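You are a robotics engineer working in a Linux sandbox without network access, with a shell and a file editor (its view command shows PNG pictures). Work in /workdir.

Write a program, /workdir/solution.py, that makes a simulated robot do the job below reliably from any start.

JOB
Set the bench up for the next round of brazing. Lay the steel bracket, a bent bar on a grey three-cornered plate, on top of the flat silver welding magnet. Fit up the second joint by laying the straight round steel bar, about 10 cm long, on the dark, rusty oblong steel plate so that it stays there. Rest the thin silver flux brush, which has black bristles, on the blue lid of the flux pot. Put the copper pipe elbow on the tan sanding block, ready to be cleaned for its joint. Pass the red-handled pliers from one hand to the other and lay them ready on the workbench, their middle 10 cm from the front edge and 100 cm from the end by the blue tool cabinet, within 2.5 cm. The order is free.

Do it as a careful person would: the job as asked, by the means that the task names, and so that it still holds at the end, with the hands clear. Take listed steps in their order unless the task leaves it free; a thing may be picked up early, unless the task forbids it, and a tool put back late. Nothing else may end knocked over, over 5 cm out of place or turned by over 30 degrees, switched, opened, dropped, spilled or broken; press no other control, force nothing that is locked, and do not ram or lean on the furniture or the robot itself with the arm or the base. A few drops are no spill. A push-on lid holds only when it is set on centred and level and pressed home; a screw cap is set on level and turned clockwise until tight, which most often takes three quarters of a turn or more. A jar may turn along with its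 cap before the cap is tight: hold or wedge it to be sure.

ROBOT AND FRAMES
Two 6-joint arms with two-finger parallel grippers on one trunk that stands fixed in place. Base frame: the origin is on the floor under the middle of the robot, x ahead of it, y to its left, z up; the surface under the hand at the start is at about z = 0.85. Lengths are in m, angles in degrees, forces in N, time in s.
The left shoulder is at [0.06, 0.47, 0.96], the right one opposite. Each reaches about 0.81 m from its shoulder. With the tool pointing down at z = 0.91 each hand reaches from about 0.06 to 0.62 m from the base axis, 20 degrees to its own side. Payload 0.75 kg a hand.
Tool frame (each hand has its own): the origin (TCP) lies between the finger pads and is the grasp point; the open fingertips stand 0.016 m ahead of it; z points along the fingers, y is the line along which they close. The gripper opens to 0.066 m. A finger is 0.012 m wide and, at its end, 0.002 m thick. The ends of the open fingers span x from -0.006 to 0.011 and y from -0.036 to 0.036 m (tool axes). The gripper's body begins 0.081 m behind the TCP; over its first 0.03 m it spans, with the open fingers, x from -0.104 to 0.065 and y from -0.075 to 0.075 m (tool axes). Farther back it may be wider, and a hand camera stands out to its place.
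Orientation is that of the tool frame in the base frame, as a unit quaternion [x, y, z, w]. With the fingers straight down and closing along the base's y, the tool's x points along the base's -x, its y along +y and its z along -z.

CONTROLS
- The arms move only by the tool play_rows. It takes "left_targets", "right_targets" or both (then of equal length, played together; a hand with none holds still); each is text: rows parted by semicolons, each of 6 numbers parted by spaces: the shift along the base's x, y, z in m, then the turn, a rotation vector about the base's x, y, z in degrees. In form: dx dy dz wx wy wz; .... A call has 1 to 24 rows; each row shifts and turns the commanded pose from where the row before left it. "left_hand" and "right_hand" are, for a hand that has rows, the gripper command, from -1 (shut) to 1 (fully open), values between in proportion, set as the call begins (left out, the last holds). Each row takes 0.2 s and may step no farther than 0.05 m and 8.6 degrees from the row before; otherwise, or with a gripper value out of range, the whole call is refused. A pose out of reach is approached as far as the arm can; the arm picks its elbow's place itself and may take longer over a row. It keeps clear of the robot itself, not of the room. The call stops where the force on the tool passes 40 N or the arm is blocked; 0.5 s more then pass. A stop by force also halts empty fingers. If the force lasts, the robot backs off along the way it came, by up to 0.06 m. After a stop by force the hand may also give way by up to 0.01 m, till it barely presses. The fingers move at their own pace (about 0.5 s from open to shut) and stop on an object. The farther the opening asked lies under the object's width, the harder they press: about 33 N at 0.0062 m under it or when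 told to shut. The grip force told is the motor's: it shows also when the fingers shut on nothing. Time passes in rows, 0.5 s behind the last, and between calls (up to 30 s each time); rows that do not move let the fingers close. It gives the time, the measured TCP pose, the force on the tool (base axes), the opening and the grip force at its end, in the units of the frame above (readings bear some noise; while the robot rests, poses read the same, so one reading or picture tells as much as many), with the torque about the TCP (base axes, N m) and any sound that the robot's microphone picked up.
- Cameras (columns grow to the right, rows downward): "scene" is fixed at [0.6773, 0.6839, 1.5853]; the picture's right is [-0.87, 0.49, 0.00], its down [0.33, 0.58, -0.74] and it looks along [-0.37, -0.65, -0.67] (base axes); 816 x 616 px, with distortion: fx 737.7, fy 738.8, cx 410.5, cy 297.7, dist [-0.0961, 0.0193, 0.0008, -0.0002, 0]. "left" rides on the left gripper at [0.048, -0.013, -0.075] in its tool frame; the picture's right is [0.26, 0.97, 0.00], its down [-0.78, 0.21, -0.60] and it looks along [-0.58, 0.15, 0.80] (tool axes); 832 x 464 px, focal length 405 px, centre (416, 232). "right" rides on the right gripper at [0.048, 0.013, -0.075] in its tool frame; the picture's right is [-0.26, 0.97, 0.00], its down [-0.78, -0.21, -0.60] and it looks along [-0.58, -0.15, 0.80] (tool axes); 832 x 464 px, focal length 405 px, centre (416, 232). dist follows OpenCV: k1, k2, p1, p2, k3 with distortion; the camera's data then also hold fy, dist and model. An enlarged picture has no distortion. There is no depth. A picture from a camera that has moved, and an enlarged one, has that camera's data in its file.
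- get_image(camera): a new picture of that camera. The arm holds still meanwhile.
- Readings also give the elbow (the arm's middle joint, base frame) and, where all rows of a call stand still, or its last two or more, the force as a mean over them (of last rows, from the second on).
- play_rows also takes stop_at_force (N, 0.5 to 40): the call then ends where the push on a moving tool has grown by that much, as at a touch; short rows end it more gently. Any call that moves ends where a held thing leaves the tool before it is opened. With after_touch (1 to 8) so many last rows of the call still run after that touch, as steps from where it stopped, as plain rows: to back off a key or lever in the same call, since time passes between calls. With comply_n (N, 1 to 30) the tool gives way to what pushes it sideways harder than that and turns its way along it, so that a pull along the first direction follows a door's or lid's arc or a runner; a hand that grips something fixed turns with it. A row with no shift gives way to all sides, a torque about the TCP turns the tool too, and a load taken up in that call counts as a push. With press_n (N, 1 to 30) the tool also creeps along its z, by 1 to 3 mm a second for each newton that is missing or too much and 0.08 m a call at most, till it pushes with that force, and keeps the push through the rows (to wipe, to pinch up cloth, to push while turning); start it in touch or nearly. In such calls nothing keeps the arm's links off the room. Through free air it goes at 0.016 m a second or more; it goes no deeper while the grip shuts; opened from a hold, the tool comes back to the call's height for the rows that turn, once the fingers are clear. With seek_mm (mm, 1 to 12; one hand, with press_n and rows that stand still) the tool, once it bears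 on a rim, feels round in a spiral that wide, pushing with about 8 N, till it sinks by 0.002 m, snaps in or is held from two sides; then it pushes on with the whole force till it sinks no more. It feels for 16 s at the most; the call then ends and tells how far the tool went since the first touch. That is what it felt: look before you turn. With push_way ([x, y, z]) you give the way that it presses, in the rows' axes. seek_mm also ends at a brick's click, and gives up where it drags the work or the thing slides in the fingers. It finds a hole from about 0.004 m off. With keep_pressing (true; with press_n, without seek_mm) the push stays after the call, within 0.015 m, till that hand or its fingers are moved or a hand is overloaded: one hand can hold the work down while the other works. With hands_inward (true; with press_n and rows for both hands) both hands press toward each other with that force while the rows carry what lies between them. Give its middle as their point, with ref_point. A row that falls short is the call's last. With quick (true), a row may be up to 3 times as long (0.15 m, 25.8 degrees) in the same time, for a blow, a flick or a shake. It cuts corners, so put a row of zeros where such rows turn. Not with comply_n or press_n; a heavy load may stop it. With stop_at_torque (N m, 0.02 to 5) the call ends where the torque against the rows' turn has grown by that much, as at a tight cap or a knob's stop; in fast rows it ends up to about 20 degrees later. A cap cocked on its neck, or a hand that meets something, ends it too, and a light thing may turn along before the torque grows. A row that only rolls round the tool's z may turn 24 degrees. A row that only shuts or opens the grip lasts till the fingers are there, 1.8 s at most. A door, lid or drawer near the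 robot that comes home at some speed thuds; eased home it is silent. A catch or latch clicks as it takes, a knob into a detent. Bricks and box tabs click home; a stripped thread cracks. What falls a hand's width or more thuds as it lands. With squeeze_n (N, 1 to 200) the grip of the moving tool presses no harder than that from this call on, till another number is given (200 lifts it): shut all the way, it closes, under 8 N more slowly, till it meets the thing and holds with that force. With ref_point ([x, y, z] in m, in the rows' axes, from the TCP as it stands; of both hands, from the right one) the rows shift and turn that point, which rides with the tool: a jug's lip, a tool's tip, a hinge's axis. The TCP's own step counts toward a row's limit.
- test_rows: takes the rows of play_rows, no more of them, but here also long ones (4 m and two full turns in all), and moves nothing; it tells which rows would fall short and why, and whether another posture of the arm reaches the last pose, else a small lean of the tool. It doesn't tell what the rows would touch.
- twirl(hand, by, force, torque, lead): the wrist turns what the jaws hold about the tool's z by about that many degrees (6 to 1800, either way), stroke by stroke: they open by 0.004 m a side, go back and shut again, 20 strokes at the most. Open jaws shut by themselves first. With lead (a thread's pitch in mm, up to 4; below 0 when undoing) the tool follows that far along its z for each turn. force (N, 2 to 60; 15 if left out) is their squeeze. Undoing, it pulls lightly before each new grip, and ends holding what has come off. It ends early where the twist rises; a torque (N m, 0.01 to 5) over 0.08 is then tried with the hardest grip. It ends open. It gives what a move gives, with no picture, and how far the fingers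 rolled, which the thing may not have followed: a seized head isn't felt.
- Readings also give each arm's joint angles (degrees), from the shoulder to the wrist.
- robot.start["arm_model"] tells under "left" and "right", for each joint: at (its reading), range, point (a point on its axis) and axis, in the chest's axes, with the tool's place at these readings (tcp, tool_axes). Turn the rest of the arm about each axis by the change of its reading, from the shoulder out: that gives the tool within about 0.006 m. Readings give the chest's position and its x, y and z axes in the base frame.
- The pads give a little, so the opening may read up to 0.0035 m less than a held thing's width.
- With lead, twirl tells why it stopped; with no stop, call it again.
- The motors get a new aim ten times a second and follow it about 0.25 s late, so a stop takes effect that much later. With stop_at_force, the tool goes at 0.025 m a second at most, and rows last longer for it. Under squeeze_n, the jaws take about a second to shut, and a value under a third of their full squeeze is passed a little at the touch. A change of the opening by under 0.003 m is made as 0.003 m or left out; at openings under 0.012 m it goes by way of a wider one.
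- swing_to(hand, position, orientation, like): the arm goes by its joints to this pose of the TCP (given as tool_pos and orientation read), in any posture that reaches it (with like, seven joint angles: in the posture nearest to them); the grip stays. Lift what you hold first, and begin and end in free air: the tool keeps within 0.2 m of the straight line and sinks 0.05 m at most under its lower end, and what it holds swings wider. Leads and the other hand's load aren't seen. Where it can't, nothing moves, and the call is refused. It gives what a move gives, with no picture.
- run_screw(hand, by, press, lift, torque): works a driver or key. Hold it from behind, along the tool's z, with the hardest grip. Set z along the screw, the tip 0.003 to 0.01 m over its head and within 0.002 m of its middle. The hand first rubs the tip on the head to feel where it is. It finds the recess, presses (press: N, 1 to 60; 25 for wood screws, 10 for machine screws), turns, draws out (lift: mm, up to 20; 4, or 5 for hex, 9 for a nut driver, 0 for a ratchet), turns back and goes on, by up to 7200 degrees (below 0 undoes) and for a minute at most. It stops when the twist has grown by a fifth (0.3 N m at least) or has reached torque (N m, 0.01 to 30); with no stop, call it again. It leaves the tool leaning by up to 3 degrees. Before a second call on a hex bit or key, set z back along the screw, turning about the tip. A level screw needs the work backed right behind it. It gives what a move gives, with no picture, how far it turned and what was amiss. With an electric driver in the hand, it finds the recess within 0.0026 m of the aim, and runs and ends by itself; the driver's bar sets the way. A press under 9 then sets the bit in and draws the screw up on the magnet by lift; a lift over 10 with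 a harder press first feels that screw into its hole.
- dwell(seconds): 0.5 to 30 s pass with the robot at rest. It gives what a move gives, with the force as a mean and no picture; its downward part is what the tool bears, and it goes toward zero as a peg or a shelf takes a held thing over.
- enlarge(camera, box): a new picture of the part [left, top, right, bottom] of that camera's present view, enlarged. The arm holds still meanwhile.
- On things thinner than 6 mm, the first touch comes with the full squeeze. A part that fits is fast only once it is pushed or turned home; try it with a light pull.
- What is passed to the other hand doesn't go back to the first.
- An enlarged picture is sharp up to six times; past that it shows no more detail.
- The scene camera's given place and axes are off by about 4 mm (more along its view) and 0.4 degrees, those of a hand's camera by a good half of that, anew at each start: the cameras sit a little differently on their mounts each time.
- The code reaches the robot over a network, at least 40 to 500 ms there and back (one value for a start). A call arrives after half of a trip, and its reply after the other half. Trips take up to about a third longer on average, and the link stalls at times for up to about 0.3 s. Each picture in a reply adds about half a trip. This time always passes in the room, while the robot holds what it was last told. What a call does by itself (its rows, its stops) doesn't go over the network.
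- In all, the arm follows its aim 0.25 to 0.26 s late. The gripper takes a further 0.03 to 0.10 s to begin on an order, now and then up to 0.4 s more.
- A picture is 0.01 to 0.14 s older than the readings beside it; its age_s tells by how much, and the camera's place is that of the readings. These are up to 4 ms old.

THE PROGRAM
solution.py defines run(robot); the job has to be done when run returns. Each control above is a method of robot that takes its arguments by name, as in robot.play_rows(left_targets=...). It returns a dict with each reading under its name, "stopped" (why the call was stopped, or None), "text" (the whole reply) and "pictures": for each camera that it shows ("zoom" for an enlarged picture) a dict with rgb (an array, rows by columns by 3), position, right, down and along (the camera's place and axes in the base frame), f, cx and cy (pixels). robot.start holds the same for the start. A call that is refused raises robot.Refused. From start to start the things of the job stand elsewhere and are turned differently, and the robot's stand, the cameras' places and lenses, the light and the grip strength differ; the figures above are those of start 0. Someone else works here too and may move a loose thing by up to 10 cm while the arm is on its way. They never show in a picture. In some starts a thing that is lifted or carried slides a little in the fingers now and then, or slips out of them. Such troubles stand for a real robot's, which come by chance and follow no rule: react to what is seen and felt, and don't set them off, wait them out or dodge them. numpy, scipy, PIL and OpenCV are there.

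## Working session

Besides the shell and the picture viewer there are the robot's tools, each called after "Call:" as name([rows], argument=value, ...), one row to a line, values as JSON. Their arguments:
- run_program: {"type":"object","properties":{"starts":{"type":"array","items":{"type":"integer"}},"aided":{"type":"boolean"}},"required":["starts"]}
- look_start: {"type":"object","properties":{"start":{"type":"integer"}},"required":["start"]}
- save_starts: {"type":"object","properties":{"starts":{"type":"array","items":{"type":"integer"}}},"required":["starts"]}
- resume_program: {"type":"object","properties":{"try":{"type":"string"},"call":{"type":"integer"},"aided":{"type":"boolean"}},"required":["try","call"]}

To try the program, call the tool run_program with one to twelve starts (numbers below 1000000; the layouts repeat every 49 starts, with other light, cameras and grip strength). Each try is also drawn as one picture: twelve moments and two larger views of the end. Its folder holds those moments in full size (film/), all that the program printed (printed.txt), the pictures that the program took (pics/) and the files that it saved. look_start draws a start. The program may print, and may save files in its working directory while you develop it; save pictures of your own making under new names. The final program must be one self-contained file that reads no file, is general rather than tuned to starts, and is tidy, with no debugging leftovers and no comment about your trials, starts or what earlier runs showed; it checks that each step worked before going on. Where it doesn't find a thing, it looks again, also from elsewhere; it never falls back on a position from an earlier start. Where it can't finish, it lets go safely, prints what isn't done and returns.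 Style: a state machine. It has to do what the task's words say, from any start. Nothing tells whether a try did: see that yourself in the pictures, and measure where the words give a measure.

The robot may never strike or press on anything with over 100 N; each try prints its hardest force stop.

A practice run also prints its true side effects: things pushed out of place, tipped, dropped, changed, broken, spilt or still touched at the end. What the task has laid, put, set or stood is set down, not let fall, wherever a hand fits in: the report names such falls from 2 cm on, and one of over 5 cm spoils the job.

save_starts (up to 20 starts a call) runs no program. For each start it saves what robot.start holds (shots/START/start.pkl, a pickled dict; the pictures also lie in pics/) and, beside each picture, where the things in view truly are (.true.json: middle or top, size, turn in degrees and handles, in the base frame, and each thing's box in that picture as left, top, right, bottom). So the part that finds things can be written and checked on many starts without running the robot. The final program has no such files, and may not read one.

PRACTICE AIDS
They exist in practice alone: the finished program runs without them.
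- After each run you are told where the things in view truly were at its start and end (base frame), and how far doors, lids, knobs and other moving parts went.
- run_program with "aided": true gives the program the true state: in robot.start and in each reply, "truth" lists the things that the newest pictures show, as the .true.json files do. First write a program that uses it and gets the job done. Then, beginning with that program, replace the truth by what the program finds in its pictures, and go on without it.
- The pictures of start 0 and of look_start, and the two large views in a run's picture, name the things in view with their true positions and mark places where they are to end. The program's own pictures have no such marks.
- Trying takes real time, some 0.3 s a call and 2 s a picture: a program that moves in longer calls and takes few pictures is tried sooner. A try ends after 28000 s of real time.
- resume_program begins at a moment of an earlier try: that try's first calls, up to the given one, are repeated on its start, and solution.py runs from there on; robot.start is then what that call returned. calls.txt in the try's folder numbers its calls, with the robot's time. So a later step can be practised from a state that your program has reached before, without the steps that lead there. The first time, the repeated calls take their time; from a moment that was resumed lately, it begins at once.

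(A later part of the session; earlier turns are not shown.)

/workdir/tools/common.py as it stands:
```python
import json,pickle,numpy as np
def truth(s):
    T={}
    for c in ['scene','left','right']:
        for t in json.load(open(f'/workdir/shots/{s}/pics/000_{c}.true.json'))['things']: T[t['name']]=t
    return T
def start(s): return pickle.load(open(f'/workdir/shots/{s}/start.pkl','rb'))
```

View /workdir/runs/026_start41/film.png

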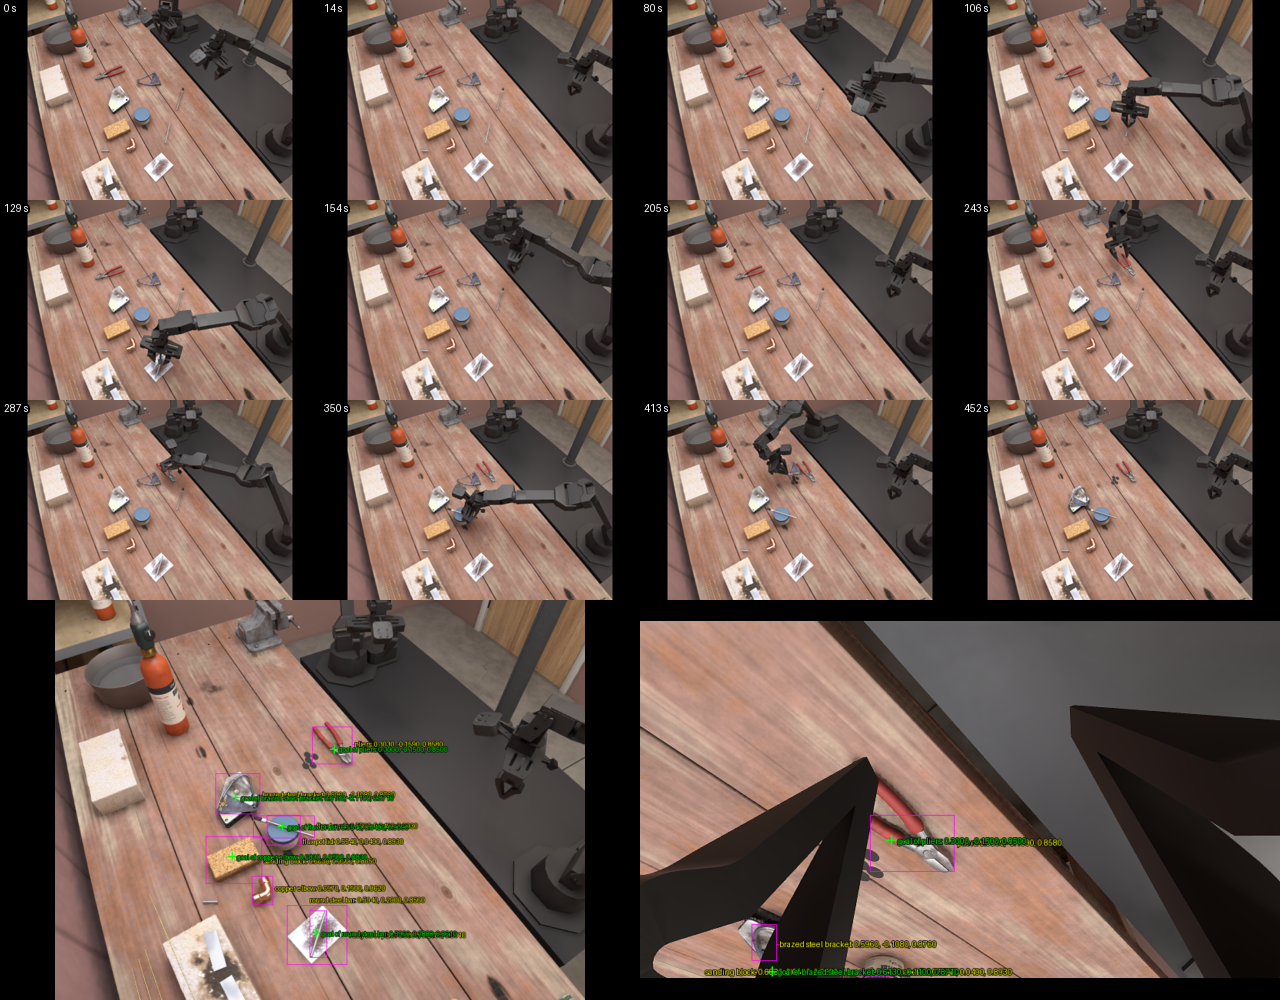

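```bash
cd /workdir; cp solution.py backup_final_026.py; ls runs/026_start41 runs/026_start41/pics | head -100; cat src/p3_plan.py
```

```text
runs/026_start41:
calls.txt
film
film.png
pics
printed.txt
solution.py

runs/026_start41/pics:
000_left.json
000_left.png
000_right.json
000_right.png
000_scene.json
000_scene.png
006_scene.json
006_scene.png
007_zoom.json
007_zoom.png
008_zoom.json
008_zoom.png
009_zoom.json
009_zoom.png
010_zoom.json
010_zoom.png
011_zoom.json
011_zoom.png
013_zoom.json
013_zoom.png
014_zoom.json
014_zoom.png
015_zoom.json
015_zoom.png
018_left.json
018_left.png
020_left.json
020_left.png
023_right.json
023_right.png
025_right.json
025_right.png
031_left.json
031_left.png
034_left.json
034_left.png
050_left.json
050_left.png
051_zoom.json
051_zoom.png
071_left.json
071_left.png
073_zoom.json
073_zoom.png
074_scene.json
074_scene.png
075_zoom.json
075_zoom.png
079_left.json
079_left.png
082_left.json
082_left.png
085_left.json
085_left.png
087_left.json
087_left.png
089_left.json
089_left.png
092_left.json
092_left.png
097_right.json
097_right.png
102_right.json
102_right.png
121_left.json
121_left.png
122_right.json
122_right.png
123_zoom.json
123_zoom.png
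136_left.json
136_left.png
137_zoom.json
137_zoom.png
150_left.json
150_left.png
152_zoom.json
152_zoom.png
153_scene.json
153_scene.png
154_zoom.json
154_zoom.png
158_left.json
158_left.png
161_left.json
161_left.png
176_left.json
176_left.png
177_zoom.json
177_zoom.png
192_left.json


# ---------------------------------------------------------------------------------------------
# The bench as it is known, and plans for the hands.

SUPPORTS = {BRACKET: MAGNET, BAR: PLATE, ELBOW: BLOCK, PLIERS: None, BRUSH: LID}     # in order of work
SEARCH_ORDER = (LID, BLOCK, PLIERS, MAGNET, BRICK, PLATE, BRACKET, ELBOW, BRUSH, BAR)
FROM_FRONT, FROM_END = 0.10, 1.00           # where the pliers are laid
HOVER = 35 * MM
CRUISE = BENCH_Z + 0.085                    # a hand on its way clears any loose thing at this height


@dataclass
class Grasp:
    arm: Arm
    shape: Shape
    grip: Grip
    opening: float
    hold: np.ndarray        # the tool's pose in the thing's frame
    cost: float
    kind: tuple             # shared by grasps that are much alike

    @property
    def pad(self):
        """The point between the pads, in the thing's frame."""
        return np.r_[np.multiply(self.grip.point, MM), self.shape.level]

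    def load_pose(self):
        return self.arm.pose @ np.linalg.inv(self.hold)

    def hanging(self):
        """Balls that fill the thing as low as it may hang, in its own frame."""
        balls = self.shape.balls[::2].copy()
        balls[:, 2] -= self.grip.droop * np.linalg.norm(balls[:, :2] - self.pad[:2], axis=1)
        return balls

    def over(self, where):
        """The tool's pose with the thing held clear over a place."""
        return shifted(where @ self.hold, max(HOVER, 5 * MM - self.hanging()[:, 2].min()) * UP)


@dataclass
class Plan:
    grasp: Grasp
    place: np.ndarray       # the thing's pose at the end
    cost: float
    taker: Grasp = None     # the other hand's grasp and the thing's pose while it is passed
    meeting: np.ndarray = None


def cheapest(options, rate):
    """The best of (least cost, option) pairs and its cost, with what `rate` adds to that."""
    best, least = None, np.inf
    for cost, option in sorted(options, key=lambda pair: pair[0]):
        if cost >= least:
            break
        cost += rate(option)
        if cost < least:
            best, least = option, cost
    return best, least


def crowding(gap, wanted):
    """The cost of having less room than is wanted."""
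    return np.inf if gap < -3 * MM else 10 * ramp(gap, wanted, -3 * MM) ** 2


def turn_between(first, second):
    return np.degrees(np.linalg.norm(twist_between(first, second)[3:]))


def backed(pose, distance):
    return shifted(pose, -distance * pose[:3, 2])


class Planner:
    def __init__(self, arms):
        self.arms = arms
        self.things = {}        # shape: pose on the map
        self.front = None       # x of the bench's front edge
        self.goal = None        # of the pliers
        self.failures = Counter()       # by the kind of grasp

    def middle(self, shape):
        return carry(self.things[shape], shape.middle)

    def target(self, shape):
        """Where the thing's middle is to lie, or None if that is not known."""
        support = SUPPORTS[shape]
        if support is None:
            return self.goal
        return self.middle(support) + support.top * UP if support in self.things else None

    def gap(self, points, margins, skip=()):
        """The least distance of points, less their margins, from the things on the bench."""
        low, high = points.min(0) - 0.09, points.max(0) + 0.09
        gaps = [(shape.gaps(pose, points) - margins).min() for shape, pose in self.things.items()
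                if shape not in skip and pose[2, 3] + shape.top + shape.crown > low[2]
                and (np.abs(pose[:2, 3].clip(low[:2], high[:2]) - pose[:2, 3]) < shape.radius).all()]
        return min(gaps, default=0.04)

    def room(self, posture, pose, opening, skip=(), load=None):
        """The gap between an arm with its load and what stands about."""
        hand = hand_skin(opening)
        points, margins = carry(pose, hand), allowance(hand)
        gap = min((points[:, 2] - margins)[-len(BODY_SKIN):].min() - BENCH_Z, self.gap(points, margins, skip),
                  self.gap(posture.bones(), 0.05, skip))
        if load:
            balls = load.hanging()
            points = carry(pose @ np.linalg.inv(load.hold), balls[:, :3])
            gap = min(gap, self.gap(points, balls[:, 3] + 3 * MM, skip))
        return gap

    def rate(self, arm, pose, opening, wanted, skip=(), load=None):
        """The cost of having a hand at a pose."""
        if Posture(arm.shoulder, pose).span > 0.63:
            return np.inf
        posture = arm.posture_for(pose)
        strain = posture.strain()
        if strain == np.inf:
            return strain
        return strain + crowding(self.room(posture, pose, opening, skip, load), wanted)

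    def rate_contact(self, grasp, where, skip):
        """The cost of holding a thing where it lies, and of hovering over that."""
        pose = where @ grasp.hold
        cost = self.rate(grasp.arm, pose, grasp.opening, 14 * MM, skip)
        if cost < np.inf:
            cost += 0.5 * grasp.arm.posture_for(grasp.over(where)).strain()
        return cost

    def grasps(self, shape, arm):
        """All ways to take a thing with the fingertips down on what bears it."""
        leans, narrowings = ((0,), (0,)) if shape is PLIERS else ((0, -10, 10), (0, 1))
        for grip, flip, tilt, lean, narrow in itertools.product(
                shape.grips, (-90, 90), (0, 12, -12, 24, -24, 34, -34, 42, 49), leans, narrowings):
            axes = tool_axes(grip.closing + flip, tilt, lean)
            opening = (grip.opening - narrow * 0.4 * (grip.opening - grip.width)) * MM
            height = -(np.concatenate(both_fingers(FINGERTIP, grip.width * MM)) @ axes[2]).min()
            pad = np.r_[np.multiply(grip.point, MM), shape.level]
            hold = frame(pad + axes[:, 2] * (height - pad[2]) / axes[2, 2], axes)
            hand = hand_skin(opening)
            gap = (shape.gaps(np.eye(4), carry(hold, hand)) - allowance(hand)).min()
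            cost = (grip.cost + (tilt / 28) ** 2 + 0.5 * (tilt > 45) + 0.6 * abs(lean) + 1.5 * narrow
                    + 0.5 * crowding(gap, 4 * MM))
            kind = arm, shape, grip.point, flip, np.sign(tilt)
            if cost < np.inf:
                yield Grasp(arm, shape, grip, opening, hold, cost + max(self.failures[kind] - 1, 0), kind)

    def places(self, shape):
        """The poses in which a thing may end, with their costs."""
        support, target, places = SUPPORTS[shape], self.target(shape), []
        shifts = np.r_[[np.zeros(3)], 12 * MM * STAR, 24 * MM * STAR] if support else np.zeros((1, 3))
        under = self.things[support] if support else np.eye(4)
        for shift in shifts @ under[:3, :3].T:
            if support and support.beside(under, (target + shift)[None])[0] > -22 * MM:
                continue
            for yaw in range(0, 360, 20 if shift.any() else 10):
                axes = spin("z", yaw + yaw_of(under))
                place = frame(target + shift - axes @ shape.middle, axes)
                points, radii = carry(place, shape.balls[:, :3]), shape.balls[:, 3]
                cost = crowding(self.gap(points, radii + 3 * MM, (shape, support)), 20 * MM)
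                if support:
                    overhang = support.beside(under, points) + radii + 6 * MM
                    cost += 600 * np.maximum(overhang, 0).mean() * (support is not LID)
                    cost += 2 * ramp(self.gap(points * (1, 1, 0), radii, (shape, support)), 15 * MM, 0)
                places.append((cost + (500 if support is LID else 150) * np.linalg.norm(shift), place))
        return places

    def rate_carry(self, grasp, start, end):
        """The cost of the turn and the postures on the way of a thing from one pose to another."""
        arm = grasp.arm
        postures = [Posture(arm.shoulder, pose) for pose in arm.way(grasp.over(start), grasp.over(end), (0.10, 30))]
        turn = abs(postures[-1].yaw() - postures[0].yaw())
        return turn / 120 + max((posture.strain(-0.1) for posture in postures[1:-1]), default=0) / 10

    def place_for(self, grasp, places, start=None):
        """The best place for a thing that is held so and comes from the pose `start`, and its cost."""
        if not places:
            return None, np.inf
        shape, support = grasp.shape, SUPPORTS[grasp.shape]
        costs, poses = (np.array(column) for column in zip(*places))
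        wrists = (poses @ backed(grasp.hold, Posture.HAND))[:, :3, 3]
        costs[np.linalg.norm(wrists - grasp.arm.shoulder, axis=1) > 0.62] = np.inf
        skip = (shape,)
        if poses[0, 2, 3] > BENCH_Z + MM:
            skip = (shape, support)
            tips = (poses @ np.r_[grasp.pad, 1])[:, :3]
            costs += 3 * ramp(support.beside(self.things[support], tips), -12 * MM, 0)
        turns = np.zeros(len(poses))
        if start is not None:
            turns = np.abs(wrap(np.degrees(np.arctan2(poses[:, 1, 0], poses[:, 0, 0])) - yaw_of(start))) / 120

        def rate(index):
            cost = self.rate_contact(grasp, poses[index], skip)
            if cost < np.inf and start is not None:
                cost += self.rate_carry(grasp, start, poses[index]) - turns[index]
            return cost

        best, cost = cheapest(zip(costs + turns, range(len(poses))), rate)
        return None if best is None else poses[best], cost

    def plan(self, shape, arms, places):
        """The best way to take a thing to one of these places with one of these arms, or None."""
        start, ends = self.things[shape], {}

        def rate(grasp):
            cost = self.rate_contact(grasp, start, (shape,))
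            if cost < np.inf:
                ends[id(grasp)], more = self.place_for(grasp, places, start)
                cost += more
            return cost

        grasp, cost = cheapest([(grasp.cost, grasp) for arm in arms for grasp in self.grasps(shape, arm)], rate)
        return grasp and Plan(grasp, ends[id(grasp)], cost)

    def onward(self, shape, arms):
        """The grasps, with their costs, by which a thing is best laid down where it is to end."""
        ends, best = self.places(shape), []
        for arm in arms:
            grasps = [(grasp.cost + self.place_for(grasp, ends)[1], grasp)
                      for grasp in self.grasps(shape, arm)]
            best += sorted(grasps, key=lambda pair: pair[0])[:4]
        return best

    def free_spots(self, shape):
        """Poses on the bench, with their costs, in which a thing would lie clear of the others."""
        spots = []
        for x, y, yaw in itertools.product(np.arange(0.08, 0.29, 0.04), np.arange(-0.25, 0.26, 0.05),
                                           range(0, 360, 45)):
            spot = lying(self.front + x, y, BENCH_Z, yaw)
            points = carry(spot, shape.balls[:, :3])
            cost = crowding(self.gap(points, shape.balls[:, 3] + 10 * MM, (shape,)), 30 * MM)
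            if cost < 3 and points[:, 0].min() > self.front + 0.03:
                spots.append((cost, spot))
        return spots

    def plan_relay(self, shape, arms, onward):
        """A way to a free spot on the bench at which one of the onward grasps can be made, or None."""
        spots = [(2 + cost + cheapest(onward, lambda grasp: self.rate_contact(grasp, spot, (shape,)))[1], spot)
                 for cost, spot in self.free_spots(shape)]
        return self.plan(shape, arms, spots)

    def plan_passing(self, shape, giver, start=None):
        """The best way for one hand to hold a thing and for the other to lay it down, or None."""
        picks = [(grasp.cost + (0 if start is None else self.rate_contact(grasp, start, (shape,))), grasp)
                 for grasp in self.grasps(shape, giver)]
        picks, places, pairs = [pick for pick in picks if pick[0] < np.inf], self.places(shape), []
        for grasp in self.grasps(shape, giver.partner) if picks else ():
            place, cost = self.place_for(grasp, places)
            pairs += [(first + grasp.cost + cost, Plan(pick, place, 0, grasp)) for first, pick in picks
                      if np.linalg.norm(pick.pad - grasp.pad) > 35 * MM]

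        def rate(plan):
            cost = 2 * crowding(self.between_hands(plan.grasp, plan.taker), 22 * MM)
            if cost < np.inf:
                plan.meeting, more = self.meeting_for(plan, start)
                cost += more
            return cost

        plan, cost = cheapest(pairs, rate)
        if plan:
            plan.cost = cost
        return plan

    @staticmethod
    def between_hands(giver, taker):
        """The least gap between two hands while the one comes and the other goes."""
        hand = hand_skin(WIDEST)
        first, second = (np.concatenate([carry(backed(grasp.hold, step), hand) for step in steps])
                         for grasp, steps in ((giver, (0, 0.03)), (taker, (0,))))
        coming = cKDTree(first[:len(hand)]).query(carry(backed(taker.hold, 0.03), hand))[0].min()
        return min(cKDTree(first).query(second)[0].min(), coming) - 12 * MM

    def meeting_for(self, plan, start):
        """A pose for the thing, low over the bench, at which both hands can hold it."""
        shape = plan.grasp.shape

        def rate(meeting):
            cost = 0.0
            for grasp in plan.taker, plan.grasp:
                pose = meeting @ grasp.hold
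                if cost < np.inf:
                    cost += self.rate(grasp.arm, pose, WIDEST, 25 * MM, (shape,), grasp)
                if cost < np.inf:
                    cost += 0.5 * grasp.arm.posture_for(backed(pose, 0.06)).strain()
            if cost < np.inf and start is not None:
                cost += 0.5 * (self.rate_carry(plan.grasp, start, meeting)
                               + self.rate_carry(plan.taker, meeting, plan.place))
            return cost

        options = [(15 * height + 3 * np.hypot(x, y) + abs(turn) / 90,
                    frame(self.goal + (x, y, height), spin("z", turn) @ plan.place[:3, :3]))
                   for x, y, height, turn in itertools.product(
                       (0.0, 0.04), (0.0, 0.05, 0.10, 0.15), (0.045, 0.07, 0.10), (0, -20, 20, -45, 45))]
        return cheapest(options, rate)

    def viewpoint(self, arm, shape, like):
        """A pose, turned much like the given one, from which the hand's camera sees all of a thing."""
        point, points = self.middle(shape), carry(self.things[shape], shape.balls[:, :3])
        yaw = np.degrees(np.arctan2(-like[0, 1], like[1, 1]))
        tilt = np.degrees(np.arctan2(-like[2, 0], -like[2, 2]))
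        outward = wrap(np.degrees(arm.posture_for(like).heading) - yaw)
        options = []
        for share, lean, slant, distance in itertools.product(
                (0, 0.5, 1), {0, 12, 24, round(tilt)}, (26, 32, 38, 46), (0.20, 0.17, 0.24)):
            axes = tool_axes(yaw + share * outward, lean)
            ray = axes @ spin("y", -slant) @ unit(np.array([0, -5 * arm.camera.pose[1, 3], 1]))
            pose = frame(point - distance * ray - axes @ arm.camera.pose[:3, 3], axes)
            cut = (arm.camera.at(pose @ arm.camera.pose).project(points)[:, 1] < 35).mean()
            if pose[2, 3] > point[2] + 0.055:
                options.append((share * abs(outward) / 40 + abs(lean - tilt) / 25 + abs(distance - 0.2) * 15
                                + max(lean + slant - 30, 0) / 10 + 25 * cut, pose))
        return cheapest(options, lambda pose: self.rate(arm, pose, arm.width, 30 * MM))[0]

    def route(self, arm, goal, load):
        """Poses by way of which the hand goes to a goal, as low as is clear of everything."""
        start, opening, partner = arm.pose, arm.width, arm.partner
        hand = hand_skin(opening)
        other = cKDTree(np.r_[carry(partner.pose, hand_skin(partner.width)), partner.posture.sleeve()])

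        def within_reach(pose, height):
            pose = shifted(pose, max(height - pose[2, 3], 0) * UP)
            posture = arm.posture_for(pose)
            inward = unit((arm.shoulder - posture.wrist) * (1, 1, 0))
            return shifted(pose, 1.3 * max(posture.span - 0.565, 0) * inward)

        def rate(corners):
            cost = 0.0
            for first, second in zip([start] + corners, corners):
                poses = arm.way(first, second, (0.025, 12))
                for before, pose in zip(poses, poses[1:]):
                    posture = arm.posture_for(pose)
                    apart = other.query(np.r_[carry(pose, hand), posture.sleeve()], distance_upper_bound=0.06)[0]
                    gap = min(self.room(posture, pose, opening, (), load), apart.min() - 20 * MM)
                    trouble = 25 * crowding(max(gap, -3 * MM), 25 * MM) + 1e4 * max(-gap, 0)
                    cost += distance_between(before, pose) * (trouble + min(2 * posture.strain(-0.2), 1200))
            return cost

        options, lowest = [], min(start[2, 3], goal[2, 3])
        if np.linalg.norm((goal - start)[:2, 3]) > 0.07:
            lowest = max(lowest, CRUISE)
        for rise in np.arange(0, max(1.10 - lowest, 0.01), 0.025):
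            up, over = within_reach(start, lowest + rise), within_reach(goal, lowest + rise)
            half = arm.way(up, over, (0.01, 2))
            half = half[len(half) // 2]
            if not load:
                half = frame(half[:3, 3], tool_axes(Posture(arm.shoulder, half).yaw(), 0))
            aside = (0, 0.12 * arm.sign, 0)
            detours = shifted(half, (min(0.36 - half[0, 3], 0.10), 0, 0)), shifted(up, aside), shifted(over, aside)
            options += [(6 * rise, [up, over, goal])] + [(6 * rise + 2, [up, by, over, goal]) for by in detours]
        corners, cost = cheapest(options, rate)
        if cost > 40:
            raise Mishap(f"no clear way for the {arm.side} hand")
        return [second for first, second in zip([start] + corners, corners)
                if np.abs(twist_between(first, second)).max() > 1e-4]
```

```bash
cd /workdir && cat tools/t_plan.py; ls shots | head -80 | tr '\n' ' '; ls tools; sed -n 1,330p src/p2_motion.py
```

```text
import sys,time,pickle
from sol import *
from common import truth,start
NAMES={'bracket':'brazed steel bracket','round bar':'round steel bar','flux brush':'flux brush','copper elbow':'copper elbow','pliers':'pliers','welding magnet':'welding magnet','steel plate':'rusty steel plate','flux pot':'flux pot lid','sanding block':'sanding block','fire brick':'fire brick','gas torch':'gas cylinder'}
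def desc(g,where):
    p=where@g.hold; return '%s g%d t%d l%d o%d'%(g.arm.side[0],g.shape.grips.index(g.grip),round(np.degrees(np.arctan2(-p[2,0],-p[2,2]))),round(np.degrees(np.arcsin(p[2,1]))),g.opening*1000)+(' x%+.1f'%g.hold[0,2] if g.shape is BRACKET else '')
class R: pass
def job_for(s):
    r=R(); r.start=start(s); T=truth(s); w=T['workbench top']['top']; T['gas cylinder']=dict(centre=[w[0]+.07,w[1]-.4],yaw=0)
    job=Job(r); P=job.planner; P.front=w[0]-.4; P.goal=np.array([w[0]-.3,w[1]-.1,.85])
    for sh in (*SEARCH_ORDER,TORCH):
        t=T.get(NAMES[sh.name])
        if sh is MAGNET and not t: t=dict(centre=np.add(T['welding magnet top'].get('top') or T['welding magnet top']['centre'],[.004,-.003,0]),yaw=0)
        if t: P.things[sh]=lying(*t['centre'][:2],.85,t['yaw'])
    if PLIERS in P.things: P.things[PLIERS][1,3]+=.008
    job.searches=5
    return job
def world(s):
    j=job_for(s); return j.planner,j.arms
if __name__=='__main__':
  for s in map(int,sys.argv[1:]):
    job=job_for(s); P=job.planner; line=''; t0=time.time()
    while job.choose()==job.approach:
        pl=job.plan; sh=pl.grasp.shape
        for g in (pl.grasp,pl.taker):
            if g and g.arm not in job.holders[sh]: job.holders[sh].append(g.arm)
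        line+=f' | {sh.name[-4:]} {pl.cost:.1f} '+desc(pl.grasp,P.things[sh])
        if pl.taker: line+=' > '+desc(pl.taker,pl.place)+' h%.0f d%.0f'%((pl.meeting[2,3]-.85)*1000,P.between_hands(pl.grasp,pl.taker)*1000)
        g=pl.taker or pl.grasp; sp=max(pl.grasp.arm.posture_for(pl.grasp.over(P.things[sh])).span,g.arm.posture_for(g.over(pl.place)).span)
        if sp>.56: line+=' SP%.0f'%(sp*1000)
        P.things[sh]=pl.place
        if job.miss(sh)>0: line+=' RELAY'
    print(s,line,'%.0fs'%(time.time()-t0),'OPEN:' if any(job.miss(sh)>0 for sh in SUPPORTS) else '',*[sh.name for sh in SUPPORTS if job.miss(sh)>0],flush=True)
0 1 10 11 12 13 14 15 16 17 18 19 2 20 21 22 23 24 25 26 27 28 29 3 30 31 32 33 34 35 36 37 38 39 4 5 6 7 8 9 __pycache__
armerr.pkl
armerr.py
calls.py
common.py
cstat.py
devhook.py
ed.py
em.py
joints.py
lag.py
loads.py
mapcache.py
mapset.py
mkcache.py
montage.py
moves.py
rect.py
slides.py
sol.py
t_cache.py
t_detect.py
t_force.py
t_maps.py
t_partner.py
t_plan.py
t_view.py
t_whole.py
topmap.py
touches.py
tq.py
truemap.pkl
truemap.py
v0.py
v1.py
vw.py
xl.py


# ---------------------------------------------------------------------------------------------
# The hand, in mm in the tool frame.

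class Mishap(Exception):
    """A step has not gone as planned."""


def tool_axes(yaw, tilt, lean=0.0):
    """Fingers down, their tips swung forward by `tilt` and sideways by `lean`."""
    return Rotation.from_euler("ZXY", (yaw, lean, 180 - tilt), degrees=True).as_matrix()


def prism(*sections):
    """The corners of a body between two sections (x from, x to, y from, y to, z)."""
    return np.array([[[(x, y, z) for y in (y0, y1)] for x in (x0, x1)]
                     for x0, x1, y0, y1, z in sections], float) * MM


def box(x0, x1, y0, y1, z0, z1):
    return prism((x0, x1, y0, y1, z0), (x0, x1, y0, y1, z1))


def skin(corners, spacing):
    """Points all over a prism's faces."""
    blends = []
    for axis in range(3):
        length = np.linalg.norm(np.diff(corners, axis=axis), axis=-1).max()
        shares = np.linspace(0, 1, int(np.ceil(length / spacing)) + 1)
        blends.append(np.c_[1 - shares, shares])
    points = np.einsum("ai,bj,ck,ijkx->abcx", *blends, corners)
    outer = np.ones(points.shape[:3], bool)
    outer[1:-1, 1:-1, 1:-1] = False
    return points[outer]


FINGER = [prism((-4, 9, 0, 2.5, 16), (-11, 15, 1, 10, -4)),
          prism((-11, 15, 1, 10, -4), (-27, 29, 3, 27, -50)),
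          prism((-27, 29, 3, 27, -50), (-22, 22, 3, 27, -76))]
BODY = [box(-30, 30, -77, 77, -75, -110), box(38, 65, -26, 26, -70, -100), box(-32, 32, -32, 32, -110, -235),
        box(-112, -55, -26, 26, -88, -142), box(-55, -30, -15, 15, -112, -140)]
FINGER_SKIN = np.concatenate([skin(part, spacing * MM) for part, spacing in zip(FINGER, (5, 10, 14))])
BODY_SKIN = np.concatenate([skin(part, 15 * MM) for part in BODY])
FINGERTIP = FINGER[0][0].reshape(-1, 3)
WIDEST = 66 * MM


def both_fingers(points, opening):
    points = points.reshape(-1, 3) + (0, opening / 2, 0)
    return [points, points * (1, -1, 1)]


def hand_skin(opening):
    return np.concatenate(both_fingers(FINGER_SKIN, opening) + [BODY_SKIN])


def allowance(points):
    """How far points of the hand may lie from where they are thought to be."""
    return 1.5 * MM + 0.03 * np.linalg.norm(points, axis=1)


# ---------------------------------------------------------------------------------------------
# The arms.

class Posture:
    """How an arm stands when its readings give this pose."""

    UPPER, FORE, HAND, CRANK = 0.306, 0.300, 0.200, 11.3
    FRICTION = np.array([0.17, 0.42, 0.50, 0.30, 0.33, 0.15])               # degrees
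    FRICTION_PER_TORQUE = np.array([0.0, 0.09, 0.0, 0.0, 0.0, 0.0])         # degrees per N m
    SAG = np.array([0.0, 0.175, 0.07, 0.3, 0.3, 0.0])

    def __init__(self, shoulder, pose):
        self.shoulder, self.pose = shoulder, pose
        self.wrist = pose[:3, 3] - self.HAND * pose[:3, 2]
        x, y, z = self.wrist - shoulder
        self.heading, self.span = np.arctan2(y, x), np.sqrt(x * x + y * y + z * z)
        pitch, excess = np.arctan2(np.hypot(x, y), z), self.UPPER ** 2 - self.FORE ** 2
        upper = pitch - np.arccos(np.clip((self.span ** 2 + excess) / (2 * self.UPPER * self.span), -1, 1))
        fore = pitch + np.arccos(np.clip((self.span ** 2 - excess) / (2 * self.FORE * self.span), -1, 1))
        ahead = np.array([np.cos(self.heading), np.sin(self.heading), 0.0])
        self.elbow = shoulder + self.UPPER * (np.sin(upper) * ahead + np.cos(upper) * UP)
        self.links = np.array([np.cos(fore) * ahead - np.sin(fore) * UP, (-ahead[1], ahead[0], 0.0),
                               np.sin(fore) * ahead + np.cos(fore) * UP])
        local = self.links @ pose[:3, :3]
        self.angles = np.degrees([self.heading, upper, fore - upper, np.arctan2(local[1, 2], local[0, 2]),
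                                  np.arccos(np.clip(local[2, 2], -1, 1)),
                                  np.arctan2(local[2, 1], -local[2, 0])]) + (0, -self.CRANK, self.CRANK, 0, 0, 0)

    @classmethod
    def tool_pose(cls, shoulder, angles):
        heading, upper, elbow, twist, bend, roll = angles
        wrist = shoulder + spin("z", heading) @ (cls.UPPER * spin("y", upper + cls.CRANK)[:, 2]
                                                 + cls.FORE * spin("y", upper + elbow)[:, 2])
        axes = spin("ZY", (heading, upper + elbow)) @ spin("ZYZ", (twist, bend, roll))
        return frame(wrist + cls.HAND * axes[:, 2], axes)

    def leeway(self):
        """For each limit: 1 or more well clear of it, 0 as near as is planned, about -0.3 at it."""
        heading, upper, _, twist, bend, roll = self.angles
        return np.array([(0.590 - self.span) / 0.045, (self.span - 0.16) / 0.08, (68 - upper) / 6,
                         (upper + 75) / 20, (120 - abs(heading)) / 20, (100 - abs(twist)) / 50,
                         (bend - 12) / 20, (123 - bend) / 10, (168 - abs(roll)) / 25,
                         (np.hypot(*(self.wrist - self.shoulder)[:2]) - 0.12) / 0.08])

    def strain(self, least=0.0):
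        """0 for an easy posture, more near a limit, infinite with less than the least leeway."""
        leeway = self.leeway()
        stretch = 5 * ramp(self.span, 0.560, 0.590)     # the joints' friction then reads as a great force
        return np.inf if leeway.min() < least else 2 * (np.maximum(1 - leeway, 0) ** 2).sum() + stretch

    def yaw(self):
        """The tool's yaw, counted on through full turns as the last joint goes."""
        about = self.angles[0] - self.angles[5]
        return about + wrap(np.degrees(np.arctan2(-self.pose[0, 1], self.pose[1, 1])) - about)

    def bones(self):
        """Points along the middle of the upper arm and the forearm."""
        return np.r_[np.linspace(self.shoulder, self.elbow, 8), np.linspace(self.elbow, self.wrist, 10)]

    def sleeve(self):
        """Points all round the upper arm and the forearm."""
        ring = 0.045 * np.r_[np.eye(3), -np.eye(3)]
        return (self.bones()[:, None] + ring).reshape(-1, 3)

    def joints(self):
        """The joints' axes, and a point on each."""
        twist = np.radians(self.angles[3])
        bend_axis = np.cos(twist) * self.links[1] - np.sin(twist) * self.links[0]
        return (np.array([UP, self.links[1], self.links[1], self.links[2], bend_axis, self.pose[:3, 2]]),
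                np.array([self.shoulder, self.shoulder, self.elbow] + [self.wrist] * 3))

    def jacobian(self):
        axes, pivots = self.joints()
        return np.c_[np.cross(axes, self.pose[:3, 3] - pivots), axes].T

    def lag(self, directions):
        """By how many degrees weight and friction keep joints that move so from their commands."""
        axes, pivots = self.joints()
        middles = (self.shoulder + self.elbow) / 2, (self.elbow + self.wrist) / 2, (self.wrist + self.pose[:3, 3]) / 2
        torques = sum(np.cross(middle - pivots, -weight * UP) * (np.arange(6) < borne)[:, None]
                      for middle, weight, borne in zip(middles, (7.8, 7.8, 9.8), (2, 3, 6)))
        torques = (torques * axes).sum(1)
        return directions * (self.FRICTION + self.FRICTION_PER_TORQUE * np.abs(torques)) - self.SAG * torques


def spot_jacobian(camera, spots, pivot):
    """How spots seen on the bench move with a twist of the camera about a pivot."""
    rays = spots - camera
    moves = np.concatenate([np.tile(np.eye(3), (len(spots), 1, 1)),
                            np.cross(np.eye(3), (spots - pivot)[:, None])], 1)
    moves -= moves[..., 2:] * (rays / rays[:, 2:])[:, None]
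    return moves[..., :2].transpose(0, 2, 1).reshape(-1, 6)


class Calibration:
    """A Kalman filter for how far the hands are from their readings, and the map from the room.

    The unknowns are in units of their usual sizes: six for the fixed camera and, for each arm,
    offsets and sags of the joints, a twist of the hand, one of its camera and a passing rest.
    """

    DEGREE = np.radians(1.0)
    SCENE = np.repeat([5 * MM, 0.4 * DEGREE], 3)
    HAND = np.repeat([8 * MM, 0.5 * DEGREE], 3)
    MOUNT = np.r_[2.5 * MM, 2 * MM, 2.5 * MM, [0.25 * DEGREE] * 3]
    REST = np.repeat([1.0 * MM, 0.3 * DEGREE], 3)
    NOISE = np.repeat([0.7 * MM, 0.3 * DEGREE], 3)
    PER_ARM = 27

    def __init__(self, scene_position):
        self.scene_position = scene_position
        self.values = np.zeros(6 + 2 * self.PER_ARM)
        self.spread = np.eye(len(self.values))
        self.last = {}

    def map_error(self, spots):
        return -spot_jacobian(self.scene_position, spots, self.scene_position) * self.SCENE

    def on_map(self, spot):
        """Where a spot on the bench lies on the map."""
        return spot + np.r_[self.map_error(spot[None]) @ self.values[:6], 0]

    def kept(self, arm, posture):
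        """The share of the passing rest that holds at this posture."""
        change = posture.angles - self.last.get(arm, np.inf)
        return np.exp(-0.5 * (change ** 2).sum() / 25 ** 2)

    def effects(self, arm, posture, camera):
        """The twist of the tool, or of the tool as its camera tells it, for each unknown."""
        tool, jacobian = posture.pose[:3, 3], posture.jacobian()
        axes = np.kron(np.eye(2), posture.pose[:3, :3])
        spots = np.r_[tool[:2], BENCH_Z] + 0.06 * STAR
        above = np.r_[tool[:2], max(tool[2], BENCH_Z) + 0.08]
        effects = np.zeros((6, len(self.values)))
        effects[:, :6] = np.linalg.lstsq(spot_jacobian(above, spots, tool), self.map_error(spots), None)[0]
        sagging = jacobian[:, [1, 2, 4]]
        effects[:, self.own(arm)] = np.c_[
            jacobian * 2 * self.DEGREE, sagging * sagging[2] * 2 * self.DEGREE, axes * self.HAND,
            axes * self.MOUNT * camera, np.diag(self.REST) * self.kept(arm, posture)]
        return effects

    def own(self, arm):
        first = 6 + self.PER_ARM * (arm.side == "right")
        return slice(first, first + self.PER_ARM)

    def error(self, arm, posture, camera=False, mapped=True):
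        first = 0 if mapped else 6
        return self.effects(arm, posture, camera)[:, first:] @ self.values[first:]

    def doubt(self, arm, posture):
        """By how many degrees the camera may be turned from where it is expected."""
        effects = self.effects(arm, posture, True)[3:]
        return 2.5 * np.degrees(np.sqrt(np.diag(effects @ self.spread @ effects.T).max()))

    def update(self, arm, camera, rows, measured, noise):
        """Takes in a measure of these rows of the error, unless it is far out. Tells whether it did."""
        posture = arm.posture
        kept, stop = np.ones(len(self.values)), self.own(arm).stop
        kept[stop - 6:stop] = self.kept(arm, posture)
        self.values *= kept
        self.spread = self.spread * np.outer(kept, kept) + np.diag(1 - kept ** 2)
        self.last[arm] = posture.angles
        effects = self.effects(arm, posture, camera)[rows]
        surprise = measured - effects @ self.values
        weight = np.linalg.inv(effects @ self.spread @ effects.T + noise)
        if surprise @ weight @ surprise > 120:
            return False
        gain = self.spread @ effects.T @ weight
        self.values += gain @ surprise
        self.spread -= gain @ effects @ self.spread
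        return True

    def learn(self, arm, camera, fix):
        """Takes in how a fix differs from the camera's pose as read."""
        reading = arm.reading
        twist = twist_between(reading, fix.view.pose @ np.linalg.inv(camera) @ reading)
        lever = np.eye(6)
        lever[:3, 3:] = np.cross(np.eye(3), reading[:3, 3] - camera[:3, 3]).T
        return self.update(arm, True, np.s_[:], twist, lever @ fix.spread @ lever.T + np.diag(self.NOISE ** 2))

    def feel(self, arm, height):
        """Takes in that the fingertips have met a surface this much higher than was expected."""
        self.update(arm, False, np.s_[2:3], self.error(arm, arm.posture)[2] - height, (1.2 * MM) ** 2)


class Arm:
    """One arm. Its poses are given on the map; only `reading` is as the robot reports it."""

    BRISK, CAREFUL, GENTLE = (0.040, 8.0), (0.022, 6.0), (0.006, 3.0)      # m and degrees a row
    PLAY = np.array([0.08, 0.08, 0.12, 0.25, 0.25, 0.25])                  # no joint turns back for less

    def __init__(self, robot, side, readings, calibration):
        self.robot, self.side, self.readings, self.calibration = robot, side, readings, calibration
        self.shoulder = np.add(readings["chest position"], readings["arm_model"][side]["point"][1])
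        self.sign, self.partner = np.sign(self.shoulder[1]), None
        camera = View.of(readings["pictures"][side], 1.0)
        self.camera = camera.at(np.linalg.inv(self.reading) @ camera.pose)      # in the tool frame
        self.forget_command()

    @property
    def reading(self):
        axes = Rotation.from_quat(self.readings[f"{self.side}_orientation"]).as_matrix()
        return frame(self.readings[f"{self.side}_tool_pos"], axes)

    @property
    def posture(self):
        return Posture(self.shoulder, self.reading)

    @property
    def pose(self):
        return nudged(self.reading, self.calibration.error(self, self.posture))

    @property
    def width(self):
        return self.readings[f"{self.side}_width"]

    @property
    def push(self):
        """The upward force on the tool, with the joints' friction."""
        return self.readings[f"{self.side}_contact_force"][2]

    def posture_for(self, pose):
        posture = Posture(self.shoulder, pose)
        for _ in range(2):
            posture = Posture(self.shoulder, nudged(pose, -self.calibration.error(self, posture)))
        return posture

    def way(self, start, end, pace):
        """Poses from one to the other, easing in and out, without passing the last joint's stop."""
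        yaws = [Posture(self.shoulder, pose).yaw() for pose in (start, end)]
        first, last = (spin("z", -yaw) @ pose[:3, :3] for yaw, pose in zip(yaws, (start, end)))
        bend = Rotation.from_matrix(last @ first.T).as_rotvec()
        shift, turn = end[:3, 3] - start[:3, 3], yaws[1] - yaws[0]
        rows = max(np.linalg.norm(shift) / pace[0], np.linalg.norm(np.degrees(bend) + turn * UP) / pace[1])
        shares = np.r_[0, 0.4, np.ones(int(rows)), 0.6].cumsum() if rows > 1 else np.arange(2.0)
        return [frame(start[:3, 3] + share * shift,
                      spin("z", yaws[0] + share * turn) @ Rotation.from_rotvec(share * bend).as_matrix() @ first)
                for share in shares / shares[-1]]

    def play(self, commands, **more):
        """Takes the commanded pose through these poses, in rows that are short enough."""
        rows = []
        for command in commands:
            row = twist_between(self.command, command) * np.repeat([1, np.degrees(1)], 3)
            count = 1 + int(max(np.linalg.norm(row[:3]) / 0.049, np.linalg.norm(row[3:]) / 8.5))
            rows += [" ".join(f"{value:.5f}" for value in row / count)] * count
            self.command = command
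        for first in range(0, len(rows), 24):
            targets = {f"{self.side}_targets": ";".join(rows[first:first + 24])}
            self.readings.update(self.robot.play_rows(**targets, **more))
            if self.readings["stopped"]:
                self.forget_command()
                self.partner.forget_command()
                raise Mishap(f"the {self.side} arm stopped: {self.readings['stopped']}")

    def forget_command(self):
        """Takes a guess for the commanded pose."""
        self.directions, self.offsets, self.anchored = np.zeros(6), np.zeros(6), False
        self.command = Posture.tool_pose(self.shoulder, self.posture.angles + self.posture.lag(0))

    def anchor(self):
        """In free air: makes the commanded pose the one that is guessed."""
        if not self.anchored:
            self.forget_command()
            self.readings.update(self.robot.swing_to(
                hand=self.side, position=self.command[:3, 3].tolist(), like=self.readings[f"{self.side}_joint angles"],
                orientation=Rotation.from_matrix(self.command[:3, :3]).as_quat().tolist()))
            self.anchored = True
```

Call:
save_starts(starts=[40,41,42,43,44,45,46,47,48])

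```text
shots/40: start.pkl, pics/000_scene.true.json, pics/000_right.true.json, pics/000_left.true.json
shots/41: start.pkl, pics/000_scene.true.json, pics/000_right.true.json, pics/000_left.true.json
shots/42: start.pkl, pics/000_scene.true.json, pics/000_right.true.json, pics/000_left.true.json
shots/43: start.pkl, pics/000_scene.true.json, pics/000_right.true.json, pics/000_left.true.json
shots/44: start.pkl, pics/000_scene.true.json, pics/000_right.true.json, pics/000_left.true.json
shots/45: start.pkl, pics/000_scene.true.json, pics/000_right.true.json, pics/000_left.true.json
shots/46: start.pkl, pics/000_scene.true.json, pics/000_right.true.json, pics/000_left.true.json
shots/47: start.pkl, pics/000_scene.true.json, pics/000_right.true.json, pics/000_left.true.json
shots/48: start.pkl, pics/000_scene.true.json, pics/000_right.true.json, pics/000_left.true.json
```

```bash
cd /workdir/tools && time python3 t_plan.py 40 41 42 43 44 45 46 47 48; sed -n 330,420p ../src/p2_motion.py; grep -n "^ELBOW\|^BLOCK\|^class Grip" -A12 ../src/p1_vision.py | head -120
```

```text
40  | cket 5.4 r g0 t24 l0 o24 x-0.4 |  bar 0.3 l g0 t-12 l0 o26 | rush 1.6 r g0 t34 l0 o26 | iers 10.4 r g0 t12 l0 o66 RELAY | iers 8.5 r g3 t-24 l0 o66 > l g2 t49 l0 o66 h45 d27 SP564 | lbow 21.4 l g1 t34 l0 o44 RELAY | lbow 18.3 r g0 t49 l0 o36 SP586 84s 
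41  |  bar 0.6 l g0 t-12 l0 o26 | iers 6.7 r g2 t-24 l0 o66 > l g3 t42 l0 o66 h45 d19 | rush 2.2 l g0 t34 l0 o26 | cket 8.1 r g0 t34 l0 o24 x-0.5 SP569 64s OPEN: copper elbow
42  |  bar 1.1 l g0 t-12 l0 o26 SP562 | rush 0.8 l g0 t24 l0 o26 | lbow 7.2 l g1 t49 l0 o44 SP563 | cket 14.6 r g0 t-12 l0 o24 x+0.2 SP577 RELAY | cket 7.6 r g0 t42 l0 o24 x-0.7 | iers 6.4 r g2 t34 l0 o66 > l g3 t-34 l0 o66 h45 d19 210s 
43  |  bar 0.0 l g0 t0 l0 o26 | rush 1.1 l g0 t24 l0 o26 | cket 9.5 r g0 t12 l0 o24 x-0.2 RELAY | cket 7.6 r g0 t42 l0 o24 x-0.7 | iers 6.5 r g2 t34 l0 o66 > l g3 t-34 l0 o66 h45 d19 | lbow 10.9 l g0 t0 l0 o44 SP566 RELAY | lbow 8.1 l g1 t49 l0 o44 SP564 82s 
44  | cket 4.3 r g0 t12 l0 o24 x-0.2 |  bar 0.3 l g0 t-12 l0 o26 | lbow 3.5 r g0 t12 l0 o44 SP571 | rush 0.0 r g0 t0 l0 o26 | iers 14.7 r g0 t0 l0 o66 RELAY | iers 12.7 r g3 t-24 l0 o66 > l g2 t49 l0 o66 h70 d27 SP578 9s 
45  | cket 6.9 r g0 t42 l0 o24 x-0.7 |  bar 0.2 l g0 t0 l0 o26 | lbow 6.6 l g1 t42 l0 o44 SP575 | iers 6.2 r g2 t34 l0 o66 > l g3 t-34 l0 o66 h45 d19 | rush 1.3 l g0 t24 l0 o26 16s 
Still running in the background as job /tmp/bash_jobs.1000/0e0d00693794 (pid 19069).
```

```bash
cd /workdir/tools && sleep 100; cat /tmp/bash_jobs.1000/0e0d00693794/stdout | tail -n +7; top -bn1 | head -12
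```

```text
46  |  bar 0.1 l g0 t0 l0 o26 | lbow 3.5 l g1 t42 l0 o44 | rush 0.8 l g0 t24 l0 o26 | iers 11.7 r g0 t12 l0 o66 RELAY | iers 9.8 r g3 t-34 l0 o66 > l g2 t-34 l0 o66 h100 d19 | cket 12.3 r g0 t-12 l0 o24 x+0.2 RELAY | cket 6.8 r g0 t42 l0 o24 x-0.7 172s 
47  | cket 4.9 r g0 t24 l0 o24 x-0.4 |  bar 0.2 l g0 t0 l0 o26 | lbow 5.9 l g1 t0 l0 o44 RELAY | lbow 2.0 l g1 t34 l0 o44 | iers 5.8 r g3 t-24 l0 o66 > l g2 t42 l0 o66 h45 d19 | rush 0.2 l g0 t-12 l0 o26 35s 
top - 18:11:34 up 11:58,  0 users,  load average: 1.00, 0.98, 1.49
Tasks: 84 total, 2 running, 82 sleep, 0 d-sleep, 0 stopped, 0 zombie
%Cpu(s): 51.2 us,  2.3 sy,  0.0 ni, 41.9 id,  0.0 wa,  0.0 hi,  0.0 si,  4.7 st 
MiB Mem :   3984.7 total,   3358.2 free,    525.5 used,    347.1 buff/cache     
MiB Swap:      0.0 total,      0.0 free,      0.0 used.   3459.2 avail Mem 

  PID USER      PR  NI    VIRT    RES    SHR S  %CPU  %MEM     TIME+ COMMAND
19071 agent     20   0  591960 206968  47752 R 102.6   5.1  10:10.53 python3.13
  441 root      20   0   20416  14268   5096 S   9.8   0.3   6:47.42 python3.13
    1 root      10 -10   67780  14708  10128 S   0.0   0.4   4:33.27 process_a+
    2 root      20   0       0      0      0 S   0.0   0.0   0:00.01 kthreadd
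    3 root      20   0       0      0      0 S   0.0   0.0   0:00.00 pool_work+
```

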